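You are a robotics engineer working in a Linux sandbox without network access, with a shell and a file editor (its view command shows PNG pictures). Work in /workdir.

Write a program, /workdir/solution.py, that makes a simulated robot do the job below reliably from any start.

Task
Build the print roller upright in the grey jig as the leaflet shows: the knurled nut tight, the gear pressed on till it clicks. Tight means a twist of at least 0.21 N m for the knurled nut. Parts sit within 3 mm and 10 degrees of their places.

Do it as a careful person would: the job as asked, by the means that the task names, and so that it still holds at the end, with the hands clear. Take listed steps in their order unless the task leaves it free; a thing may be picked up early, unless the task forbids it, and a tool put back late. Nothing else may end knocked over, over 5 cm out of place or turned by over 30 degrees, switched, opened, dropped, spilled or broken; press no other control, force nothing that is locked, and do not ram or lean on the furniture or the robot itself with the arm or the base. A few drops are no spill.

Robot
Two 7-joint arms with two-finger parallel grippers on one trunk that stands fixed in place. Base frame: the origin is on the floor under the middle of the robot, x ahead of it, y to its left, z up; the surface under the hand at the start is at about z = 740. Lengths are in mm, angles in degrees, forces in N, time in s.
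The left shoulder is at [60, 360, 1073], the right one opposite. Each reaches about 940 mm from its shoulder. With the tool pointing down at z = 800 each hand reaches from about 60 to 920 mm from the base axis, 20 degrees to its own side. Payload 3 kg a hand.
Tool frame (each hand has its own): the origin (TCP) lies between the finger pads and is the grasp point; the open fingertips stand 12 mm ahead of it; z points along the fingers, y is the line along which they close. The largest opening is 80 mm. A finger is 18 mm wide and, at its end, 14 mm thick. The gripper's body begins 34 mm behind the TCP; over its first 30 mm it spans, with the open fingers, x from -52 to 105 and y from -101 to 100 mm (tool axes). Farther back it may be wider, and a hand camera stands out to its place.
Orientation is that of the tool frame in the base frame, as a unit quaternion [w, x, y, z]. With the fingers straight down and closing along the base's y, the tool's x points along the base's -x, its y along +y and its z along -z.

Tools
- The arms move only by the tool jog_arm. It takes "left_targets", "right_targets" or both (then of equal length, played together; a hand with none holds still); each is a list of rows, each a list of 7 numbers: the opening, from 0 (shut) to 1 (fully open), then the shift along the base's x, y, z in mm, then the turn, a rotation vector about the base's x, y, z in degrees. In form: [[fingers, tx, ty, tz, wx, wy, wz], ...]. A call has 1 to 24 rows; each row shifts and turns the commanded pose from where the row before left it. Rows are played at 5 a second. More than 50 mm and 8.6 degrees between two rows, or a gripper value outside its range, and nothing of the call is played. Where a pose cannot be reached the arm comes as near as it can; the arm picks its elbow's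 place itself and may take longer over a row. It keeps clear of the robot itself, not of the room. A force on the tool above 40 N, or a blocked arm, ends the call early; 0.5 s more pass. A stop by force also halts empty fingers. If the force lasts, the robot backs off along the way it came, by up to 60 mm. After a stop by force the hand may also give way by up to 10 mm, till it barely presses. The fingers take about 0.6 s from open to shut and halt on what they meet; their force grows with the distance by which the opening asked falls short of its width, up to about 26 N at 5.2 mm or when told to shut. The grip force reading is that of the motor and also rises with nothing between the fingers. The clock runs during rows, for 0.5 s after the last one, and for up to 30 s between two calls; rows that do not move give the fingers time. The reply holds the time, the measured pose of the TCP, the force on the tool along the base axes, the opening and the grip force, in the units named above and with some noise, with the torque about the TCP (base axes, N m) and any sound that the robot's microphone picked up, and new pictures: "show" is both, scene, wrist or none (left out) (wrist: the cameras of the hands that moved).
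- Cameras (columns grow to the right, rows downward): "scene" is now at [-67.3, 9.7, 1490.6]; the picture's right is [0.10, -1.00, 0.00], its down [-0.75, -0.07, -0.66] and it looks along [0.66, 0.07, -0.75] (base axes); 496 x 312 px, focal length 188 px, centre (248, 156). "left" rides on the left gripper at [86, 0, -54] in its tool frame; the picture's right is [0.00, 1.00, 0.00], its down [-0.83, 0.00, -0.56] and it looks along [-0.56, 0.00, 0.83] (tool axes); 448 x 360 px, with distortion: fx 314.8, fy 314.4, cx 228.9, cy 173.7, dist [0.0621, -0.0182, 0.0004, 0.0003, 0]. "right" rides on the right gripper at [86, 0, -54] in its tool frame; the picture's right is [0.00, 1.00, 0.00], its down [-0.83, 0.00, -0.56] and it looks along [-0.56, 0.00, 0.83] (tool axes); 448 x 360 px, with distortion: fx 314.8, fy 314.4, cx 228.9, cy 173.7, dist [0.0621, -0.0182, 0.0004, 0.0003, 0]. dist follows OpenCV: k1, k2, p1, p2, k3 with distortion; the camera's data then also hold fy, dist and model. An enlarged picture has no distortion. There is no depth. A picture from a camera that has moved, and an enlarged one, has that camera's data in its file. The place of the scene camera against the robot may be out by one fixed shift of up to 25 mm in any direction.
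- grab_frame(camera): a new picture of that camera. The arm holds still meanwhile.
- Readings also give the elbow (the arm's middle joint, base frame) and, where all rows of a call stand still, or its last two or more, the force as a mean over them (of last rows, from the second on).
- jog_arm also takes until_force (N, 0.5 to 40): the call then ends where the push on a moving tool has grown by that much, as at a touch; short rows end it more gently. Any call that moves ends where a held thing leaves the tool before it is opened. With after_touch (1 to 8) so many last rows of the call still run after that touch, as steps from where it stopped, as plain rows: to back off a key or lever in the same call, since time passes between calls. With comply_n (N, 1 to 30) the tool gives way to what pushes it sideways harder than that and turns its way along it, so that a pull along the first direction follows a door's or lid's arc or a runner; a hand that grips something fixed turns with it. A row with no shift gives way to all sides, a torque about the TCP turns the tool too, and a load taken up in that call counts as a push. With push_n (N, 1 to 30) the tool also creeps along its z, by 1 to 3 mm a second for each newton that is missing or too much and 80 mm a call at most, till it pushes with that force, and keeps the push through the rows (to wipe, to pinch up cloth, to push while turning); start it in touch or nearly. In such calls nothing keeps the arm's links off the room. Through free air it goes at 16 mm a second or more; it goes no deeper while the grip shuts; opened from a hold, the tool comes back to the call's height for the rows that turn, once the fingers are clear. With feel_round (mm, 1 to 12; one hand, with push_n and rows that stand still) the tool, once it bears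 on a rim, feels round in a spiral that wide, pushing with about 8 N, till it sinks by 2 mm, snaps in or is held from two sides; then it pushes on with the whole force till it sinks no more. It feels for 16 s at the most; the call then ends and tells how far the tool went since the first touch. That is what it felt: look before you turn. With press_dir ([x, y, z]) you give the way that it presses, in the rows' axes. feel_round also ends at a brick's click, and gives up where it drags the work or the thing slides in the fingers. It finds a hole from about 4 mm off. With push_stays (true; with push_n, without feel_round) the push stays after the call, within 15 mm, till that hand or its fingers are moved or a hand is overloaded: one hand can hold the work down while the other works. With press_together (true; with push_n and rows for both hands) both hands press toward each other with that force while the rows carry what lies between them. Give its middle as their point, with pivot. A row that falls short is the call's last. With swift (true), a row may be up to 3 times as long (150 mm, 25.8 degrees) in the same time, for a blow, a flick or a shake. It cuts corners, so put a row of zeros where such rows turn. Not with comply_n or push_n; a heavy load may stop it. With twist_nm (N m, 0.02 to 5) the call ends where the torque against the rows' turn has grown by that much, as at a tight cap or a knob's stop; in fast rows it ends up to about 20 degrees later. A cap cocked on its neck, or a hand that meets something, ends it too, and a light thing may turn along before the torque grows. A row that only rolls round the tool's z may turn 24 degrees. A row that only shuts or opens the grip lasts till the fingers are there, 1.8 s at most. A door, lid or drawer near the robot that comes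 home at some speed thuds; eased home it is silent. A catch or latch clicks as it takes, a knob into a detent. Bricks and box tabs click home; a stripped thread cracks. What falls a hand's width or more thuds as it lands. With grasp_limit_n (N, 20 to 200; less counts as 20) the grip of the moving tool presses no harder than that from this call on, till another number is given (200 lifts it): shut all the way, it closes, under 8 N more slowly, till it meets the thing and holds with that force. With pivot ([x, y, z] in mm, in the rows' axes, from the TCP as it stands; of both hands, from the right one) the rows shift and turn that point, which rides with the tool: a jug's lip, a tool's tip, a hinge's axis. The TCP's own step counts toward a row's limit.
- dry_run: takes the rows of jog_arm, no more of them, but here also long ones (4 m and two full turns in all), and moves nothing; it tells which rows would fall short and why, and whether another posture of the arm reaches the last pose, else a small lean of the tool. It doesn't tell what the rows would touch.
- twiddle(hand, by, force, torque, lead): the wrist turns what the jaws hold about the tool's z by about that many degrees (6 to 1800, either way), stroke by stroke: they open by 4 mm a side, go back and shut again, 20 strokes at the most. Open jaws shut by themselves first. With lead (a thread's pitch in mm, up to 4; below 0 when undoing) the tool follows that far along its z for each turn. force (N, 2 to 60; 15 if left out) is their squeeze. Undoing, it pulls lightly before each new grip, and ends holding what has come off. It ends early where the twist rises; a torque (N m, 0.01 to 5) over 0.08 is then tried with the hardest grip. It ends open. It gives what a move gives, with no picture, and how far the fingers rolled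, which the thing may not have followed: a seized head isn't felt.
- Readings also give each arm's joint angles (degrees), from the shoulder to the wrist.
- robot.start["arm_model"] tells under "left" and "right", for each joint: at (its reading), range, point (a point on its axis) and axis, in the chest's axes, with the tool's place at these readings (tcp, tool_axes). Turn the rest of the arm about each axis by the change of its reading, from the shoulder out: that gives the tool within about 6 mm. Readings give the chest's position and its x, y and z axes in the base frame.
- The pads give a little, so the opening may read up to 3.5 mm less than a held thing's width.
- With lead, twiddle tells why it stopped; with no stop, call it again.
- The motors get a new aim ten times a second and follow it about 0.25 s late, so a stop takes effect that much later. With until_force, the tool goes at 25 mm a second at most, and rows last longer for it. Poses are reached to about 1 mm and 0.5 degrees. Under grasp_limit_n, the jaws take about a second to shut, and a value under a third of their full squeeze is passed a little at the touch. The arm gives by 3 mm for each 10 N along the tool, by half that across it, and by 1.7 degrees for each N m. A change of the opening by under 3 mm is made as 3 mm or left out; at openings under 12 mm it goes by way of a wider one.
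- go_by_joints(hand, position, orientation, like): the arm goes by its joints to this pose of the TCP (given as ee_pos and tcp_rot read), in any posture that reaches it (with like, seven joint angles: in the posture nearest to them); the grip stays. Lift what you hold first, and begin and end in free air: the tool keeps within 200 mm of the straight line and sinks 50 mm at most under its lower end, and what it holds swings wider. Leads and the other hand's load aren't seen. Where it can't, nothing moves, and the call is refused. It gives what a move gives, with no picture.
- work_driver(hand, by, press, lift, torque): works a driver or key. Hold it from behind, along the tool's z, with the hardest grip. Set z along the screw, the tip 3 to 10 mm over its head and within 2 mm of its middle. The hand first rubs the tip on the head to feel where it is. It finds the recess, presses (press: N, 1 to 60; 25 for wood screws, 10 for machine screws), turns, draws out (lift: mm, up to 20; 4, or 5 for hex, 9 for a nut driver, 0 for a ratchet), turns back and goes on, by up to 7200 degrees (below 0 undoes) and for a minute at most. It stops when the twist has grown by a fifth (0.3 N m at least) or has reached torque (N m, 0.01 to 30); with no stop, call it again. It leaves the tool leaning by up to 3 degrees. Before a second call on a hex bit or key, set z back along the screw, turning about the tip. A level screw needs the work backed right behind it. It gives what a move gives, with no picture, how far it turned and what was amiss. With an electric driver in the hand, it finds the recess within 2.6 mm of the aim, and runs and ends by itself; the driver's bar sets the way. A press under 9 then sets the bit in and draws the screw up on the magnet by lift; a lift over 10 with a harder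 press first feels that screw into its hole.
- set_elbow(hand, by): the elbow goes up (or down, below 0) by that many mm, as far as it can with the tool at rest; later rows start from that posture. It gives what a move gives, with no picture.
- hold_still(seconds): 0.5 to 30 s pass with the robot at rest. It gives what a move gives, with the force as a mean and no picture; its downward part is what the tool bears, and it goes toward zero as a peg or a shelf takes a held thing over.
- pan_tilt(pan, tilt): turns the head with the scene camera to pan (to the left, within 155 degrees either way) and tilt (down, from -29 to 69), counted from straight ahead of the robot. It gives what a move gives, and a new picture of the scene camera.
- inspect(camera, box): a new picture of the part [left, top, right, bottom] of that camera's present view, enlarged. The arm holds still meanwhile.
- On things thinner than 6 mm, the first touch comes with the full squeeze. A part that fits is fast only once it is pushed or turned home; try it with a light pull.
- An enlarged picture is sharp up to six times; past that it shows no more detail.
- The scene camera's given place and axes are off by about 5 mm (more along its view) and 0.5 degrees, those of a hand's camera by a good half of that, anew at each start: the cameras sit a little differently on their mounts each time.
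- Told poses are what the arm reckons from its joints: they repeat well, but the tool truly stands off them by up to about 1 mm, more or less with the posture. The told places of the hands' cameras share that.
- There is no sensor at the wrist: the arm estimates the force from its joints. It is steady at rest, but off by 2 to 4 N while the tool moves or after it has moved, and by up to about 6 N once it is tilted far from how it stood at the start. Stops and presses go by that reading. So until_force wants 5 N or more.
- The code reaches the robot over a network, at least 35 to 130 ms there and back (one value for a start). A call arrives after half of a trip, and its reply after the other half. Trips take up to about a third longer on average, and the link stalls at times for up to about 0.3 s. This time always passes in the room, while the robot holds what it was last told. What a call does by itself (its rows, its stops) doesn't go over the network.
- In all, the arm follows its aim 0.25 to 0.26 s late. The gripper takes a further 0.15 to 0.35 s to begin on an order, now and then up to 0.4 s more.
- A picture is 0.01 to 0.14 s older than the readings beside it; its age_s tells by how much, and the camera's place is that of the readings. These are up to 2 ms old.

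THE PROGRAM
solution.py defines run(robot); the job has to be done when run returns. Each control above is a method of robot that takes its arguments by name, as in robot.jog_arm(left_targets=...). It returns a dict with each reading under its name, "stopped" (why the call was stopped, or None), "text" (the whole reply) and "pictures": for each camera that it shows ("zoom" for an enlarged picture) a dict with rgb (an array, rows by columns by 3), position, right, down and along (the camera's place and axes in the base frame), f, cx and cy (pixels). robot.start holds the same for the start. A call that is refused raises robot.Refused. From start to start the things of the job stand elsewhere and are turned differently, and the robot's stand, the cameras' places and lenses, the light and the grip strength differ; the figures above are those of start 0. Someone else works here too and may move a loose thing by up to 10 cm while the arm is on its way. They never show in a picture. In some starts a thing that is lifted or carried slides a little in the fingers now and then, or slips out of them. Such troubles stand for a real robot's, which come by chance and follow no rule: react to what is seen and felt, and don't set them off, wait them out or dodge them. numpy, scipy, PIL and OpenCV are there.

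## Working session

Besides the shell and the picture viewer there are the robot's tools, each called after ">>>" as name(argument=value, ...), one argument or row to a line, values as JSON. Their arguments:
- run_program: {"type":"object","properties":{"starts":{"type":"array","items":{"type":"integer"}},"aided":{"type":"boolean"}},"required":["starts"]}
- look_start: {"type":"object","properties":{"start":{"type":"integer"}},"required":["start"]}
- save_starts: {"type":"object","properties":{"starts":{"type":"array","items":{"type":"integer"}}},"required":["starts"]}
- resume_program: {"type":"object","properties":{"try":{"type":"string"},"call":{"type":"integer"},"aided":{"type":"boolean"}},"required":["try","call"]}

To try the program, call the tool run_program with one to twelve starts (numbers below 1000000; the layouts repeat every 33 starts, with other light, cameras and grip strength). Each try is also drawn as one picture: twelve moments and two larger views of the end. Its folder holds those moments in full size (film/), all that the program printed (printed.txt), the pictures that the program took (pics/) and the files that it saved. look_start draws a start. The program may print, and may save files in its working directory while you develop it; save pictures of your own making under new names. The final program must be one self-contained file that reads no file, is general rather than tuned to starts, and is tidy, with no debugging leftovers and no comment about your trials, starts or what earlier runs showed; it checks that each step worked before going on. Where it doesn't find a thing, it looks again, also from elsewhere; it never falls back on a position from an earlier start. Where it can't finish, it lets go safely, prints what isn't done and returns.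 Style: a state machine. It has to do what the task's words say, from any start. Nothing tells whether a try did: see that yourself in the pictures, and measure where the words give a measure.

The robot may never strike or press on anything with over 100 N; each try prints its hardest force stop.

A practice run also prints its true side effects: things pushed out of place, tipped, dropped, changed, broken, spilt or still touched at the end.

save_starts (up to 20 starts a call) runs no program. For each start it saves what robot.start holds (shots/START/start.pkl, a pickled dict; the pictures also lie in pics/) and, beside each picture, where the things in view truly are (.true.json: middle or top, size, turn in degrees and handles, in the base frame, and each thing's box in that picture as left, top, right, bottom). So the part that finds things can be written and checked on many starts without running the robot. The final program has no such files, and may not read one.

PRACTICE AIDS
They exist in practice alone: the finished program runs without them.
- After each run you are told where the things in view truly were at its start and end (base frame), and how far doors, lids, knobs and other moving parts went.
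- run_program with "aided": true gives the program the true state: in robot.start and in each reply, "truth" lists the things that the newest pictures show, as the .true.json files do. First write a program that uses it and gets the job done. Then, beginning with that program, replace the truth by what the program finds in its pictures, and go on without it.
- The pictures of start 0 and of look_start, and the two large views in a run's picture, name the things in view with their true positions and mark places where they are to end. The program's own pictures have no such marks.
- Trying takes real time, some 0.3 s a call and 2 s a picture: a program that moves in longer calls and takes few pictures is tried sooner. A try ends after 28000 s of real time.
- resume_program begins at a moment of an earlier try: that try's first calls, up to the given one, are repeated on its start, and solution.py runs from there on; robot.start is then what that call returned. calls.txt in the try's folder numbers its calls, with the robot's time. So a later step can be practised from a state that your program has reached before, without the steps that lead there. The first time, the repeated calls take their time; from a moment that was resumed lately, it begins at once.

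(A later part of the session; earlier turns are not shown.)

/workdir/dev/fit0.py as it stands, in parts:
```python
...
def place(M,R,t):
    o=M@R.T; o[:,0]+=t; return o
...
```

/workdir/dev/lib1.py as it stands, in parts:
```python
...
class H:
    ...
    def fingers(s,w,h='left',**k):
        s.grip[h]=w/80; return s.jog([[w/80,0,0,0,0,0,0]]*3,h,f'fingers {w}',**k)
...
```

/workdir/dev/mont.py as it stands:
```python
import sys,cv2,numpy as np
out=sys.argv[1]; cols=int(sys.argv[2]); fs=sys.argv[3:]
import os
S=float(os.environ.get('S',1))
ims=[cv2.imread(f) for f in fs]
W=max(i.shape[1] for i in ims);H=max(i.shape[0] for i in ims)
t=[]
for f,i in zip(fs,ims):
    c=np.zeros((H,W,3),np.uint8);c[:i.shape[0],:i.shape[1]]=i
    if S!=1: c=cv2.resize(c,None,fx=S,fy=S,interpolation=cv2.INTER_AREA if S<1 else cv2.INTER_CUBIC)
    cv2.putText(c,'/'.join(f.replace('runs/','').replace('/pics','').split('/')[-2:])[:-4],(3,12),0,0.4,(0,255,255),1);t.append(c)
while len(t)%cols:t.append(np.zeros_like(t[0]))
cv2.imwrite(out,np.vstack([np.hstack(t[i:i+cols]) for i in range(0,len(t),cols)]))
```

```bash
mkdir -p /workdir/src && cd /workdir/src && cat > a_base.py <<'EOF'
import itertools
from dataclasses import dataclass

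import cv2
import numpy as np
from scipy.optimize import least_squares
from scipy.spatial.transform import Rotation

TABLE = 740.0
X, Y, Z = np.eye(3)


# ---------------------------------------------------------------- geometry

def turn(axis, degrees=1.0):
    """Rotation matrix for the rotation vector axis * degrees."""
    return Rotation.from_rotvec(np.multiply(axis, degrees), degrees=True).as_matrix()


def turn_of(matrix):
    """Rotation vector of a rotation matrix, in degrees."""
    return Rotation.from_matrix(matrix).as_rotvec(degrees=True)


def unit(vectors):
    return vectors / np.maximum(np.linalg.norm(vectors, axis=-1, keepdims=True), 1e-9)


def wrap(degrees, period=360.0):
    return (degrees + period / 2) % period - period / 2


def heading(vector):
    return np.degrees(np.arctan2(vector[1], vector[0]))


def pose(place=(0, 0, 0), axes=np.eye(3)):
    """A 4 x 4 frame."""
    frame = np.eye(4)
    frame[:3, :3], frame[:3, 3] = axes, place
    return frame


def shifted(frame, by):
    return pose(by) @ frame


def apply(frame, points):
    return points @ frame[:3, :3].T + frame[:3, 3]


inverse = np.linalg.inv
EOF
cat > b_view.py <<'EOF'


# ---------------------------------------------------------------- outlines and their fit to pictures
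# An outline is an array (n, 2, 3) of short edge pieces: a point, and a second one just along the edge.

def line(start, end, count=10):
    start, end = np.array(start, float), np.array(end, float)
    points = start + np.linspace(0.12, 0.88, count)[:, None] * (end - start)
    return np.stack([points, points + 0.1 * unit(end - start)], axis=1)


def polygon(corners, count=10):
    return np.concatenate([line(a, b, count) for a, b in zip(corners, np.roll(corners, -1, axis=0))])


def square(side, height=0.0, count=8):
    return polygon([(x * side / 2, y * side / 2, height) for x, y in ((1, -1), (1, 1), (-1, 1), (-1, -1))], count)


def circle(diameter, height=0.0, count=48):
    angles = np.linspace(0, 2 * np.pi, count, endpoint=False)[:, None] + [0, 0.002]
    return np.stack([diameter / 2 * np.cos(angles), diameter / 2 * np.sin(angles), 0 * angles + height], axis=-1)


class View:
    """A picture with its camera; `shift` corrects the camera's told place, in the camera's axes."""

    def __init__(self, picture, shift=(0, 0, 0)):
        self.image = cv2.GaussianBlur(np.asarray(picture["rgb"], np.float32), (0, 0), 0.8)
        self.size = np.array(self.image.shape[1::-1])
        self.axes = Rotation.from_matrix([picture[key] for key in ("right", "down", "along")]).as_matrix()
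        self.place = picture["position"] + np.asarray(shift) @ self.axes
        self.focal = np.array([picture["f"], picture.get("fy") or picture["f"]])
        self.centre = np.array([picture["cx"], picture["cy"]]) - 0.5
        self.radial = np.zeros(2) if picture.get("dist") is None else picture["dist"][:2]

    def depth(self, points):
        return np.maximum((points - self.place) @ self.axes[2], 1.0)

    def project(self, points):
        flat = (points - self.place) @ self.axes[:2].T / self.depth(points)[..., None]
        spread = np.minimum((flat ** 2).sum(-1, keepdims=True), 1.5)
        return flat * (1 + self.radial[0] * spread + self.radial[1] * spread ** 2) * self.focal + self.centre

    def shows(self, points):
        pixels = self.project(points)
        return ((pixels > 2) & (pixels < self.size - 3)).all(-1)

    def sample(self, pixels):
        grid = pixels.astype(np.float32).reshape(len(pixels), -1, 2)
        colours = cv2.remap(self.image, grid, None, cv2.INTER_CUBIC, borderMode=cv2.BORDER_REPLICATE)
        return colours.reshape(*pixels.shape[:-1], 3).clip(0)

    def colour(self, points):
        return np.median(self.sample(self.project(points)), axis=0)

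    def at_height(self, point, height):
        """Where the line of sight through a point has the given height."""
        return self.place + (point - self.place) * (height - self.place[2]) / (point[2] - self.place[2])

    def crossings(self, outline):
        """Pixels of an outline, the directions across it (to its right) and the pixels per mm there."""
        pixels = self.project(outline)
        along = unit(pixels[..., 1, :] - pixels[..., 0, :])
        return pixels[..., 0, :], along[..., ::-1] * [-1, 1], self.focal[0] / self.depth(outline[..., 0, :])

    def contrast(self, outline, gap, sign=0):
        """How clearly (up to 1) the colour changes over `gap` mm to each side of an outline's pieces."""
        pixels, across, scale = self.crossings(outline)
        step = across * (gap * scale)[..., None]
        left, right = self.sample(pixels - step), self.sample(pixels + step)
        return np.tanh(6 * colour_step(right - left, sign) / (40 + (left + right).mean(-1)))

    def nearest_edges(self, outline, reach, sign):
        """For each piece the best edge within `reach` mm: its pixel, its normal per mm, and a weight."""
        pixels, across, scale = self.crossings(outline)
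        reach = max(reach * np.median(scale), 2.0)
        offsets = np.arange(-np.ceil(reach) - 1, np.ceil(reach) + 1.1, 0.5)
        rays = pixels[:, None] + across[:, None] * offsets[:, None]
        profile = sum(self.sample(rays + side * across[:, None, ::-1] * [1, -1]) for side in (-1.5, 0, 1.5)) / 3
        slope = colour_step(profile[:, 2:] - profile[:, :-2], sign).clip(0)
        before, here, after, offsets = slope[:, :-2], slope[:, 1:-1], slope[:, 2:], offsets[2:-2]
        merit = (here >= before) * (here >= after) * np.sqrt(here) * np.exp(-(offsets / reach) ** 2)
        best = np.arange(len(pixels)), merit.argmax(1)
        bend = (before - 2 * here + after)[best] - 1e-6
        offset = offsets[best[1]] + 0.25 * ((before - after)[best] / bend).clip(-1, 1)
        weight = (here[best] / 5).clip(0, 1) * (merit[best] > 0) * self.shows(outline[:, 0])
        return pixels + across * offset[:, None], across / scale[:, None], weight


def colour_step(change, sign):
    """Size of a change in colour; with a sign, only the change in brightness in that sense."""
    return sign * change.mean(-1) if sign else np.sqrt((change ** 2).mean(-1))


def fit(views, shape, guess, spread, reaches=(3, 2, 1.2, 0.7, 0.5), sign=0):
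    """Tunes the numbers of shape(numbers, view), an outline, until it lies on edges in the views.

    Returns the numbers and, for each piece of the outline, whether it lies on an edge (nan out of view)."""
    numbers = guess = np.array(guess, float)
    for reach in reaches:
        edges = [view.nearest_edges(shape(numbers, view), reach, sign) for view in views]
        weights = np.concatenate([weight for _, _, weight in edges])

        def misses(trial):
            return np.concatenate([((view.project(shape(trial, view)[:, 0]) - pixels) * normals).sum(1)
                                   for view, (pixels, normals, _) in zip(views, edges)])

        numbers = least_squares(lambda trial: np.r_[misses(trial) * weights * 5 / reach, (trial - guess) / spread],
                                numbers, loss="cauchy", max_nfev=12).x
    points = [shape(numbers, view)[:, 0] for view in views]
    pixel = np.concatenate([view.depth(some) / view.focal[0] for view, some in zip(views, points)])
    shown = np.concatenate([view.shows(some) for view, some in zip(views, points)])
    return numbers, np.where(shown, (abs(misses(numbers)) < 0.25 + 0.5 * pixel) & (weights > 0.3), np.nan)


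def share(on_edge):
    """The share of the pieces in view that lie on an edge; 0 where few are in view."""
    shown = ~np.isnan(on_edge)
    return on_edge[shown].mean() if shown.mean() > 0.4 else 0.0


def grid(*axes):
    return np.stack(np.meshgrid(*axes, indexing="ij"), axis=-1).reshape(-1, len(axes))
EOF
cat > ../dev/dv.py <<'EOF'
import glob,pickle,json,sys,os,time
for f in sorted(glob.glob('/workdir/src/*.py')): exec(compile(open(f).read(),f,'exec'),globals())
np.set_printoptions(precision=2,suppress=True,linewidth=200)
def load(run):
    idx,T=pickle.load(open(f'/workdir/runs/{run}/idx.pkl','rb'))
    for k,d in idx.items():
        d['rgb']=cv2.imread(f'/workdir/runs/{run}/{k}.png')[:,:,::-1].copy(); d['tool']=pose(*d['tcp'])
    return idx,T
def draw(v,M,k=1,col=(0,255,0),im=None):
    if im is None: im=cv2.resize(v.image[:,:,::-1].astype(np.uint8),None,fx=k,fy=k,interpolation=cv2.INTER_CUBIC)
    for u in v.project(M[:,0]):
        if np.abs(u).max()<5000: cv2.circle(im,tuple(int(round(((a+.5)*k-.5)*16)) for a in u),16,col,-1,cv2.LINE_AA,4)
    return im
def tile(ims,c,out='/workdir/dev/a.png'):
    H=max(i.shape[0] for i in ims);W=max(i.shape[1] for i in ims)
    ims=[np.pad(i,((0,H-i.shape[0]),(0,W-i.shape[1]),(0,0))) for i in ims]
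    while len(ims)%c: ims.append(ims[0]*0)
    cv2.imwrite(out,np.vstack([np.hstack(ims[i:i+c]) for i in range(0,len(ims),c)]))
def q2m(q): return Rotation.from_quat([q[1],q[2],q[3],q[0]]).as_matrix()
R15=['014_start0','014_start19']+[f'015_start{s}' for s in (1,2,4,5,6,8,11,13,16,25,27,31)]
R25=[f'025_start{s}' for s in (33,36,40,42,43,45)]
EOF
cd ../dev; cat > cal4.py <<'EOF'
from dv import *
def pads(g=(8.05,8.25,6.8,6.8,-5.7,8.75),w=80):
    ya0,ya1,yb0,yb1,zb,hx=g
    right=np.concatenate([line((8.75,w/2+ya0,-5.7),(8.75,w/2+ya1,10),14),line((-8.75,w/2+yb1,zb),(8.75,w/2+yb0,zb),14)])
    return np.concatenate([right,right[:,::-1]*[1,-1,1]])
def calib(views,tool,g=(8.05,8.25,6.8,6.8,-5.7,8.75)):
    o=apply(tool,pads(g)); A=views[0].axes; r=np.arange(-7,7.1,1.); G=grid(r,r,r)
    H=o-(G@A)[:,None,None]
    sc=sum((v.contrast(H,1.0,1)*v.shows(H[...,0,:])).sum(1) for v in views)/len(o)
    m,on=fit(views,lambda s,v:o-s@A,G[sc.argmax()],5,(1.5,1,.5,.3),1)
    return m,sc.max(),np.nanmean(on)
if __name__=='__main__':
    D=[]
    for r in R25:
        idx,T=load(r); m,sc,on=calib([View(idx['fl']),View(idx['fr'])],idx['fl']['tool']); m2,sc2,on2=calib([View(idx['s'])],idx['s']['tool'])
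        FN=dict(fl=0,fr=0,gl=1,gr=1,c=2); V=[]
        for n in FN: v=View(idx[n]); v.tool=idx[n]['tool']; v.k=FN[n]; V.append(v)
        x,o=fit(V,lambda x,v:apply(v.tool,pads([*x[3:7],-5.7,8.75],[80,x[7],0][v.k]))-x[:3]@v.axes,[*m,8.05,8.25,6.8,6.8,40],1,(1,.5,.3,.2),1)
        print(r,m,round(sc,2),round(on,2),m2,round(sc2,2),round(on2,2),x)
    M=[]
    for s in range(33):
        d=pickle.load(open(f'../shots/{s}/start.pkl','rb'))
        for h in('left','right'):
            m,sc,on=calib([View(d['pictures'][h])],pose(d[h+'_ee_pos'],q2m(d[h+'_tcp_rot']))); M.append([*m,sc,on])
    M=np.array(M); print(M.mean(0),M.std(0),M.min(0),M.max(0))
EOF
time python cal4.py
```

```text
025_start33 [-0.34  4.14  4.83] 0.99 1.0 [-0.39  4.07  4.82] 0.99 1.0 [-0.38  4.14  4.89  8.11  8.1   6.82  6.79 41.03]
025_start36 [-1.71 -2.53  1.12] 0.95 1.0 [-1.8  -2.65  1.16] 0.92 1.0 [-1.69 -2.52  1.16  8.12  8.18  6.77  6.77 41.15]
025_start40 [ 1.13 -3.03  2.62] 0.92 1.0 [ 1.08 -3.09  2.6 ] 0.84 1.0 [ 1.04 -3.17  2.73  8.12  8.14  6.68  6.72 41.13]
025_start42 [-3.42  1.83 -0.34] 0.99 1.0 [-3.56  1.75 -0.37] 0.99 1.0 [-3.43  1.85 -0.09  8.06  8.03  6.6   6.64 41.16]
025_start43 [-0.49  2.41  2.48] 0.99 1.0 [-0.52  2.33  2.46] 0.99 1.0 [-0.34  2.19  2.56  8.03  8.04  6.76  6.74 41.33]
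025_start45 [-2.76  0.4   2.41] 0.99 0.98 [-2.82  0.17  2.24] 0.99 1.0 [-2.84  0.31  2.64  8.06  8.08  6.66  6.63 41.05]
[-0.3   1.27  2.17  0.98  0.97] [1.97 1.9  3.28 0.03 0.06] [-4.94 -3.13 -5.69  0.8   0.74] [3.58 5.78 8.84 0.99 1.  ]
real	0m11.307s
user	0m10.368s
sys	0m1.144s
```

```bash
cd /workdir/src && cat > c_find.py <<'EOF'


# ---------------------------------------------------------------- what is seen

def camera_shift(view, tool):
    """How far a hand camera sits from its told place, from where it sees the pads of the open fingers."""
    seam = np.concatenate([line((9, 49.1, -5.3), (9, 49.1, 10), 14), line((-9, 47.75, -5.3), (9, 47.75, -5.3), 14)])
    seams = apply(tool, np.concatenate([seam, seam[:, ::-1] * [1, -1, 1]]))
    shifts = grid(np.arange(-7, 7.1), np.arange(-7, 7.1), np.arange(-10, 10.1, 2))
    score = view.contrast(seams - (shifts @ view.axes)[:, None, None], 1.0, sign=1).mean(1)
    shift, on_edge = fit([view], lambda s, _: seams - s @ view.axes, shifts[score.argmax()], 5, (1.5, 1, 0.5), sign=1)
    return shift if share(on_edge) > 0.6 else None
EOF
cd ../dev; cat > cal5.py <<'EOF'
from dv import *
M=[]
for s in range(33):
    d=pickle.load(open(f'../shots/{s}/start.pkl','rb'))
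    for h in('left','right'):
        M.append(camera_shift(View(d['pictures'][h]),pose(d[h+'_ee_pos'],q2m(d[h+'_tcp_rot']))))
M=np.array(M); print(M.mean(0),M.std(0),M.min(0),M.max(0))
K=dict(bearer=(53,8,14.4,1),red=(51,20,14.4,1),blue=(51,20,14.4,1),white=(36,9,21,0),knurled=(31.5,12,10.5,0),black=(40,11,7,0))
res={k:[] for k in K}; ims=[]; SH={}
for r in R15:
    idx,T=load(r); sh=camera_shift(View(idx['s1']),idx['s1']['tool']); SH[r]=sh
    for k,(D,h,hole,sq) in K.items():
        if 'p_'+k not in idx: continue
        p=idx['p_'+k]; v=View(p,sh); t=min([t for t in T.values() if t['name'].startswith(k) and t['size'][0]<60],key=lambda t:np.linalg.norm(t['centre'][:2]-p['tcp'][0][:2]))
        f=lambda x,v:apply(pose([x[0],x[1],740+h],turn(Z,x[2])),np.concatenate([circle(x[3]),square(x[4]) if sq else circle(x[4],0,32)]))
        x,on=fit([v],f,[*t['centre'][:2],t['yaw'],D,hole],[2,2,2,1,1])
        res[k].append([x[0]-t['centre'][0],x[1]-t['centre'][1],x[2]-t['yaw'],x[3],x[4],share(on[:48]),share(on[48:])])
        if r in R15[2:6]: ims.append(draw(v,f(x,v),.7))
for k in K: a=np.array(res[k]); print(k,len(a),np.median(a,0),a.std(0),a.min(0)[-2:])
tile(ims,6); pickle.dump(SH,open('shifts.pkl','wb'))
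EOF
time python cal5.py
```

```text
[-0.31  0.18  0.75] [2.   1.92 3.31] [-5.   -4.34 -7.28] [3.63 4.72 7.13]
bearer 13 [ 1.08  1.15 -0.02 52.62 14.79  0.92  1.  ] [1.83 1.48 0.31 0.19 0.04 0.07 0.  ] [0.79 1.  ]
red 9 [ 1.8   1.14 -0.04 51.6  14.79  1.    1.  ] [1.76 1.27 0.29 0.32 0.05 0.01 0.  ] [0.98 1.  ]
blue 13 [ 0.99  0.88  0.24 51.65 14.8   1.    1.  ] [2.05 1.43 0.45 0.17 0.05 0.01 0.  ] [0.98 1.  ]
white 10 [ 1.23  0.77 -0.   35.87 20.82  1.    1.  ] [1.42 1.37 0.   0.09 0.05 0.   0.  ] [1. 1.]
knurled 6 [ 1.62  2.55  0.   31.5  10.34  0.64  1.  ] [1.43 1.47 0.   0.11 0.06 0.02 0.  ] [0.6 1. ]
black 7 [-1.28  1.75  0.   41.39  7.66  0.48  1.  ] [1.73 1.6  0.01 1.68 1.45 0.08 0.22] [0.27 0.41]
real	0m10.774s
user	0m9.962s
sys	0m0.951s
```

View /workdir/dev/a.png

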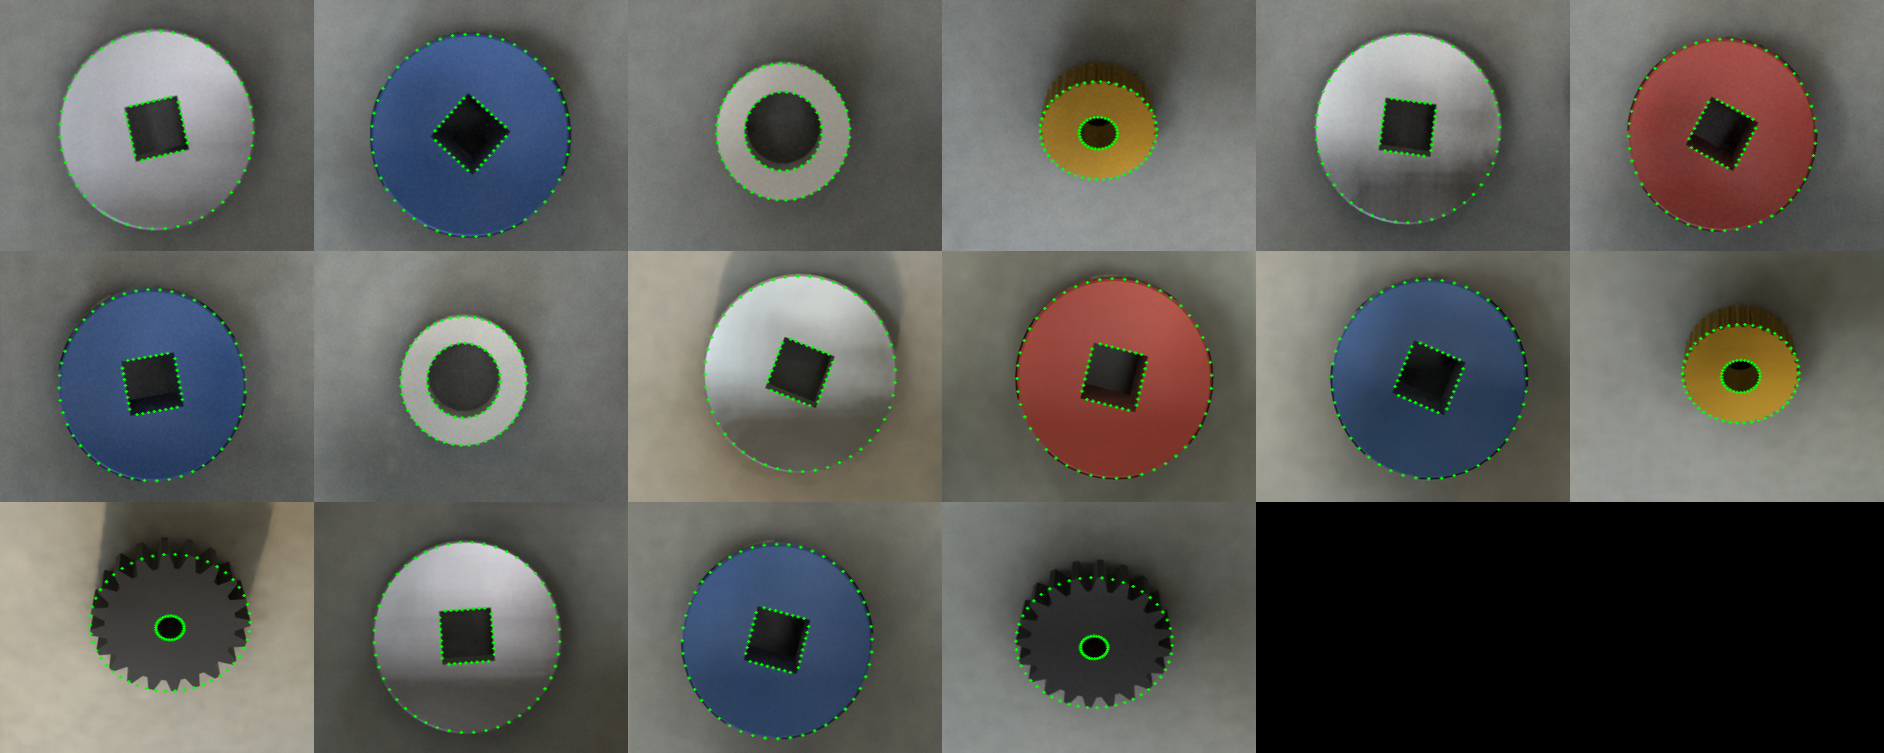

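```bash
cd /workdir/dev; cat > cal6.py <<'EOF'
from dv import *
K=dict(bearer=(52.6,8,14.8,1),red=(51.6,20,14.8,1),blue=(51.6,20,14.8,1),white=(36,9,20.8,0),knurled=(31.5,12,10.4,0))
SH=pickle.load(open('shifts.pkl','rb'))
for r in R15:
    idx,T=load(r); sh=SH[r]; o=[]
    for k,(D,h,hole,sq) in K.items():
        if 'p_'+k not in idx: continue
        p=idx['p_'+k]; v=View(p,sh); t=min([t for t in T.values() if t['name'].startswith(k) and t['size'][0]<60],key=lambda t:np.linalg.norm(t['centre'][:2]-p['tcp'][0][:2]))
        f=lambda x,v:apply(pose([x[0],x[1],x[3]],turn(Z,x[2])),np.concatenate([circle(D),square(hole) if sq else circle(hole,0,32)]))
        x,on=fit([v],f,[*t['centre'][:2],t['yaw'],740+h],[2,2,2,2])
        o.append(np.array([x[0]-t['centre'][0],x[1]-t['centre'][1],x[3]-740-h]).round(1))
    print(r,sh,*o)
    if r in R15[:3]:
        for n in ('s1','s3','leafA','sp0w'): print('    ',n,apply(inverse(idx[n]['tool']),np.array(idx[n]['position'])),camera_shift(View(idx[n]),idx[n]['tool']))
        for n in ('j2','j3'): print('    ',n,apply(inverse(idx[n]['tool']),np.array(idx[n]['position'])))
EOF
time python cal6.py
```

```text
014_start0 [-1.28 -0.75 -5.5 ] [-1.9  1.3 -0.9] [-2.5  0.3 -3.3] [-2.   0.7 -0.8] [-2.1  0.3 -1.6] [-2.   1.8  0.2]
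     s1 [ 86.3    0.95 -52.81] [-1.28 -0.75 -5.5 ]
     s3 [ 86.82   1.1  -52.71] [-1.36 -0.13 -5.34]
     leafA [ 85.1    0.89 -52.8 ] [-1.18 -1.96 -6.17]
     sp0w [ 84.6    0.91 -53.23] [-1.28 -2.55 -6.23]
     j2 [ 86.83  -1.01 -52.79]
     j3 [ 85.61  -1.27 -53.27]
014_start19 [-2.41 -5.07 -1.9 ] [1.9 0.1 0.6] [2.3 0.  0.3] [1.9 0.2 0.5] [ 1.5 -0.  -0.1] [ 1.8  0.2 -0.8]
     s1 [ 84.5   -0.95 -53.84] [-2.41 -5.07 -1.9 ]
     s3 [ 84.89  -0.7  -53.38] [-2.57 -4.36 -2.14]
     leafA [ 86.98  -1.13 -53.27] [-2.08 -2.58 -0.96]
     sp0w [ 86.71  -1.16 -53.08] [-2.03 -2.74 -1.3 ]
     j2 [ 84.93   1.32 -53.83]
     j3 [ 86.55   1.07 -52.88]
015_start1 [-0.17 -0.68  3.15] [0.8 2.9 0.3] [ 1.   2.4 -0. ] [ 0.5  2.3 -0.5] [ 1.   2.7 -1. ]
     s1 [ 84.08   0.15 -53.98] [-0.17 -0.68  3.15]
     s3 [ 84.15   0.18 -53.51] [-0.03 -0.25  2.74]
     leafA [ 85.75  -1.59 -52.95] [1.82 0.88 3.43]
     sp0w [ 85.46  -1.64 -52.9 ] [1.87 0.69 3.24]
     j2 [ 85.91   1.72 -52.96]
     j3 [ 87.47   0.19 -52.32]
015_start2 [ 3.4  -3.23 -6.46] [3.5 1.1 0.5] [3.5 0.3 0.3] [3.3 0.9 0.6] [ 2.6  0.8 -0.2]
015_start4 [-1.82  1.85  1.33] [ 2.4 -0.7 -0. ] [ 1.6 -0.3 -0.6] [ 2.3 -0.9  0.1] [1.9 0.9 0.5]
015_start5 [ 0.56 -2.02 -3.4 ] [-1.8  1.3  0.3] [-2.3  1.1  0.1]
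015_start6 [-0.84 -1.82  1.25] [ 1.1  0.8 -0.8] [ 1.1 -0.4 -0.7] [ 0.7 -0.2 -0.9] [ 0.7 -0.3 -0.8]
015_start8 [-2.88  0.21 -1.99] [-1.2  2.2 -0.3] [-1.2  1.9 -0.7] [-1.2  1.9 -0.2]
015_start11 [ 0.13 -2.59  1.86] [3.  1.3 0.6] [3.5 1.5 0.7] [ 2.9  0.6 -0.5]
015_start13 [-0.34 -1.46  3.06] [ 0.2 -1.9  0.1] [-0.4 -1.2  0.1] [-0.4 -1.2 -0.8]
015_start16 [-0.63 -4.11 -1.61] [ 2.7  2.5 -0. ] [2.2 2.9 0. ] [ 3.2  2.4 -0.1] [ 2.2  3.4 -0.8]
015_start25 [-0.46 -2.15 -4.59] [1.5 2.6 0.8] [1.8 3.3 0.4] [ 1.1  2.5 -0.2] [ 1.4  3.7 -0.4]
015_start27 [-0.59  3.88  2.05] [-1.4 -1.6 -0.1] [-2.  -2.1  0.1]
015_start31 [-1.39 -3.99 -6.23] [1.8 2.  0. ] [1.8 2.4 0.1] [ 1.4  2.1 -0.3] [ 2.3  3.9 -0.4]
real	0m5.071s
user	0m5.025s
sys	0m0.157s
```

```bash
cd /workdir/src; python - <<'EOF'
s=open('b_view.py').read()
s=s.replace('''    """A picture with its camera; `shift` corrects the camera's told place, in the camera's axes."""

    def __init__(self, picture, shift=(0, 0, 0)):''','''    """A picture and the frame of its camera (x to the right, y down, z along the view)."""

    def __init__(self, picture, camera):''')
s=s.replace('''        self.axes = Rotation.from_matrix([picture[key] for key in ("right", "down", "along")]).as_matrix()
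        self.place = picture["position"] + np.asarray(shift) @ self.axes
''','''        self.axes, self.place = camera[:3, :3].T, camera[:3, 3]
''')
open('b_view.py','w').write(s)
EOF
cat > c_find.py <<'EOF'


# ---------------------------------------------------------------- what is seen

CAMERA_MOUNT = pose((86, 0, -54), turn(Y, -34.08) @ turn(Z, 90))


def true_mount(picture):
    """Where a hand camera really sits on its tool, from the seams of the open fingers' pads in its picture."""
    view = View(picture, CAMERA_MOUNT)
    seam = np.concatenate([line((9, 49.1, -5.3), (9, 49.1, 10), 14), line((-9, 47.75, -5.3), (9, 47.75, -5.3), 14)])
    seams = np.concatenate([seam, seam[:, ::-1] * [1, -1, 1]])
    shifts = grid(np.arange(-7, 7.1), np.arange(-7, 7.1), np.arange(-10, 10.1, 2)) @ view.axes
    score = view.contrast(seams - shifts[:, None, None], 1.0, sign=1).mean(1)
    shift, on_edge = fit([view], lambda by, _: seams - by, shifts[score.argmax()], 5, (1.5, 1, 0.5), sign=1)
    return shifted(CAMERA_MOUNT, shift) if share(on_edge) > 0.6 else None
EOF
cd ../dev; cat > cal6.py <<'EOF'
from dv import *
print(CAMERA_MOUNT)
M=[];Rr=[]
for s in range(33):
    d=pickle.load(open(f'../shots/{s}/start.pkl','rb'))
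    for h in('left','right'):
        p=d['pictures'][h]; M.append((true_mount(p)-CAMERA_MOUNT)[:3,3]@CAMERA_MOUNT[:3,:3])
        Rr.append(turn_of(CAMERA_MOUNT[:3,:3].T@q2m(d[h+'_tcp_rot']).T@np.array([p['right'],p['down'],p['along']]).T))
M=np.array(M); print(M.mean(0),M.std(0),M.min(0),M.max(0),np.mean(Rr,0),np.std(Rr,0))
K=dict(bearer=(52.6,8,14.8,1),red=(51.6,20,14.8,1),blue=(51.6,20,14.8,1),white=(36,9,20.8,0),knurled=(31.5,12,10.4,0))
MT={}
for r in R15+R25:
    idx,T=load(r); mt=MT[r]=true_mount(idx['s1' if r in R15 else 's']); o=[]
    for k,(D,h,hole,sq) in K.items():
        if 'p_'+k not in idx: continue
        p=idx['p_'+k]; v=View(p,p['tool']@mt); t=min([t for t in T.values() if t['name'].startswith(k) and t['size'][0]<60],key=lambda t:np.linalg.norm(t['centre'][:2]-p['tcp'][0][:2]))
        f=lambda x,v:apply(pose([x[0],x[1],x[3]],turn(Z,x[2])),np.concatenate([circle(D),square(hole) if sq else circle(hole,0,32)]))
        x,on=fit([v],f,[*t['centre'][:2],t['yaw'],740+h],[2,2,2,2])
        o.append(np.array([x[0]-t['centre'][0],x[1]-t['centre'][1],x[3]-740-h]).round(1))
    S=np.array([k[1] for k in T if 'spindle' in k[0]][-1]); J=S+[2,-135,1]; oj=[]
    for i in range(5):
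        p=idx[f'j{i}']; v=View(p,p['tool']@mt)
        x,on=fit([v],lambda x,v:apply(pose([x[0],x[1],768.7],turn(Z,x[2])),square(12.5)),[J[0],J[1],0],[2,2,.2],sign=1); oj.append((x[:2]-J[:2]).round(1))
    print(r[4:],*o,'|',*oj)
pickle.dump(MT,open('mounts.pkl','wb'))
EOF
time python cal6.py
```

```text
[[  0.    -0.83  -0.56  86.  ]
 [  1.     0.     0.     0.  ]
 [  0.    -0.56   0.83 -54.  ]
 [  0.     0.     0.     1.  ]]
[-0.32  0.03  1.1 ] [1.88 1.72 3.1 ] [-5.28 -4.62 -7.35] [3.38 3.79 7.45] [-0.12 -0.01  0.  ] [0.06 0.05 0.07]
start0 [-0.1  1.4 -0.9] [ 0.1  0.3 -3.3] [ 0.4  0.7 -0.5] [-0.2  0.5 -1.6] [-0.1  0.8  0.1] | [-0.2 -0.2] [0.1 0.3] [0.2 0.4] [ 0.2 -0.1] [ 0.1 -0.6]
start19 [-0.3  0.   0.2] [ 0.3 -0.1 -0.1] [-0.5 -0.2  0.4] [-0.4 -0.2 -0.6] [-0.2 -0.3  0.3] | [0.3 0.2] [ 1.6 -0.5] [ 0.4 -0.5] [-0.4 -0.6] [-0. -3.]
start1 [-0.2  0.8  0.1] [-0.1  0.5 -0.2] [-0.6  0.3 -0.6] [-0.1 -0.   0. ] | [-0.   0.1] [ 0.1 -0.7] [-0.4  0.1] [-0.2  0.2] [-0.3 -1.5]
start2 [0.7 1.4 0.3] [0.8 0.5 0.1] [0.7 0.8 0.1] [ 0.3  0.9 -0.4] | [-0.1  1.3] [1.5 0.6] [0.6 1. ] [0.8 0.9] [ 0.9 -0.6]
start4 [ 0.5  0.9 -0.4] [-0.1  1.  -0.5] [0.4 0.6 0.2] [0.  1.5 0.7] | [-0.2  0.2] [0.3 0.4] [0.3 0.8] [0.3 0. ] [-0.1 -0.7]
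start5 [0.5 0.9 0. ] [-0.5  1.2  0.5] | [0.1 0.8] [1.  0.4] [-0.2  0.6] [-0.1  0.2] [-0.1 -1.4]
start6 [-0.6  0.4 -0.8] [-0.7 -0.9 -0.7] [-1.2 -0.6 -0.7] [-1.1 -0.6 -1.1] | [ 0.6 -1. ] [ 0.4 -1.4] [-0.2 -1.1] [-0.  -1.3] [ 0.  -1.7]
start8 [1.1 1.6 0.1] [ 1.   1.  -0.4] [ 1.   1.1 -0.2] | [-0.2  0.3] [1.5 0.5] [0.5 1. ] [1.1 1.1] [0.9 0.1]
start11 [-0.1  1.4  0.5] [0.5 1.6 0.9] [ 0.3  1.  -0.6] | [-0.1 -1.1] [-0.1 -0. ] [0.3 1. ] [ 1.1 -0.3] [ 0.2 -0.1]
start13 [0.8 0.4 0.1] [0.5 1.  0.2] [ 0.5  1.1 -0.7] | [0.2 0.3] [1.2 0.3] [0.4 0.3] [ 0.1 -0. ] [ 0.6 -1.9]
start16 [ 0.6  1.3 -0.4] [ 0.3  1.6 -0.1] [ 1.1  1.2 -0.3] [ 0.2  1.9 -0.8] | [-0.1  1.9] [0.8 0.2] [0.4 0.1] [-0.3  1. ] [0.2 0.5]
start25 [0.4 0.2 1.2] [0.9 0.9 0.2] [ 0.2  0.1 -0.6] [0.3 0.6 0.7] | [0.1 0.8] [0.8 0.1] [-0.9  0.2] [ 0.1 -0.2] [ 0.4 -2.1]
start27 [-0.2  1.4 -0. ] [-0.9  0.7  0.5] | [-0.4 -0.3] [-0.2  0. ] [-0.4 -0.9] [-0.1  0. ] [-0.4 -0.8]
start31 [ 0.5  0.6 -0.3] [ 0.2  0.8 -0.3] [ 0.3  0.7 -0.9] [0.5 1.6 0.3] | [0.6 0.9] [1.4 0.4] [-0.1  0.2] [-0.1  0.8] [ 0.4 -1.5]
start33 | [0.5 0.3] [-0.1 -0.3] [ 0.7 -0.3] [-0.1 -0.5] [-0.2  0.3]
start36 | [-0.4  0.1] [-0.3  0.1] [1.1 0.5] [ 0.5 -0.4] [-0.2  0.5]
start40 | [-0.   0.4] [-0.7 -0.4] [-0.3  0. ] [-0.8 -0.4] [-0.7  0.2]
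start42 | [0.6 1.1] [ 0.1 -0.2] [ 1.5 -0.2] [ 0.4 -1.4] [-0.1 -0.2]
start43 | [ 0.3 -0.4] [-0.2 -0.7] [1. 0.] [ 0.5 -1. ] [0.6 0. ]
start45 | [0.2 0.5] [-0.2 -0.4] [ 1.3 -0.1] [ 0.1 -1. ] [0. 0.]
real	0m10.982s
user	0m10.706s
sys	0m0.731s
```

```bash
cd /workdir/src; sed -i 's/turn(Y, -34.08)/turn(Y, -34.2)/; s/    seam = np.concatenate(\[line((9, 49.1.*/    seam = np.concatenate([line((8.8, 49.4, -5.6), (8.8, 49.4, 10)), line((-8.8, 48.1, -5.6), (8.8, 48.1, -5.6))])/' c_find.py; cd ../dev; python cal6.py | sed -n '5p;8,10p'; cat > cal7.py <<'EOF'
from dv import *
MT=pickle.load(open('mounts.pkl','rb')); ims=[]
def teeth(n,rt,rr,at,ar,c=2):
    a=np.radians((np.arange(n)[:,None]+[-ar,-at,at,ar])*360/n).ravel(); r=np.tile([rr,rt,rt,rr],n)
    P=np.c_[r*np.cos(a),r*np.sin(a),0*a]; Q=np.roll(P,-1,0); m=(P+Q)/2
    return np.stack([m,m+0.1*unit(Q-P)],1)
for r in R15:
    idx,T=load(r)
    if 'p_black' not in idx: continue
    p=idx['p_black']; v=View(p,p['tool']@MT[r]); t=[t for t in T.values() if 'drive gear' in t['name']][0]
    f=lambda x,v:apply(pose([x[0],x[1],751],turn(Z,x[2])),np.concatenate([teeth(20,*x[3:7]),circle(x[7],0,24)]))
    x,on=fit([v],lambda x,v:circle(7.2,751,24)+[*x,0],t['centre'][:2],2,sign=1)
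    G=[[*x,a,22,18,.12,.32,7.2] for a in range(18)]; x=max(G,key=lambda x:v.contrast(f(x,v),.5).mean())
    x,on=fit([v],f,x,[1,1,2,.5,1,.05,.05,.5],(1,.7,.5))
    print(x[:2]-t['centre'][:2],x[2:],share(on)); ims.append(draw(v,f(x,v),1))
tile(ims,4)
EOF
python cal7.py
```

```text
[-0.32 -0.04  0.49] [1.89 1.73 3.11] [-5.31 -4.7  -8.02] [3.41 3.76 6.88] [-0.   -0.01  0.  ] [0.06 0.05 0.07]
start1 [-0.2  0.5  0.8] [-0.1  0.1  0.5] [-0.5 -0.1  0.1] [-0.1  0.1  0.7] | [-0.1  0.5] [ 0.5 -0.7] [-0.4 -0.3] [-0.6  0. ] [-0.3 -2.1]
start2 [0.7 1.  0.9] [0.9 0.1 0.9] [0.7 0.4 0.9] [0.3 0.6 0.3] | [-0.1  1.8] [1.9 0.6] [0.6 0.6] [0.4 0.7] [ 0.9 -1.2]
start4 [0.4 0.5 0.3] [-0.1  0.6  0.2] [0.4 0.2 0.8] [0.  1.7 1.4] | [-0.1  0.6] [0.7 0.4] [0.3 0.4] [-0. -0.] [-0.1 -1.3]
[-0.28  0.89] [16.64 21.91 17.95  0.16  0.34  7.69] 0.9615384615384616
[-0.3   0.36] [ 4.12 21.99 18.02  0.16  0.34  7.75] 0.9807692307692307
[0.37 0.21] [13.41 22.05 18.07  0.16  0.34  7.71] 0.9807692307692307
[0.55 0.32] [10.19 22.01 18.04  0.16  0.34  7.67] 1.0
[0.77 1.87] [ 5.01 21.96 17.99  0.16  0.34  7.72] 1.0
[-0.87  0.07] [16.39 21.96 17.99  0.16  0.34  7.72] 0.9807692307692307
[0.07 0.44] [ 9.29 21.95 18.02  0.17  0.34  7.64] 0.9903846153846154
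```

```bash
cd /workdir; python dev/mont.py dev/b.png 4 runs/015_start4/{sp0,sp0_-1,sp0_1,sp0w}.png runs/015_start25/{sp0,sp0_-1,sp0_1,sp0w}.png runs/015_start25/{s0,s1,s2,leafA}.png runs/015_start27/{s0,s1,s2,leafA}.png
```

```text
(no output)
```

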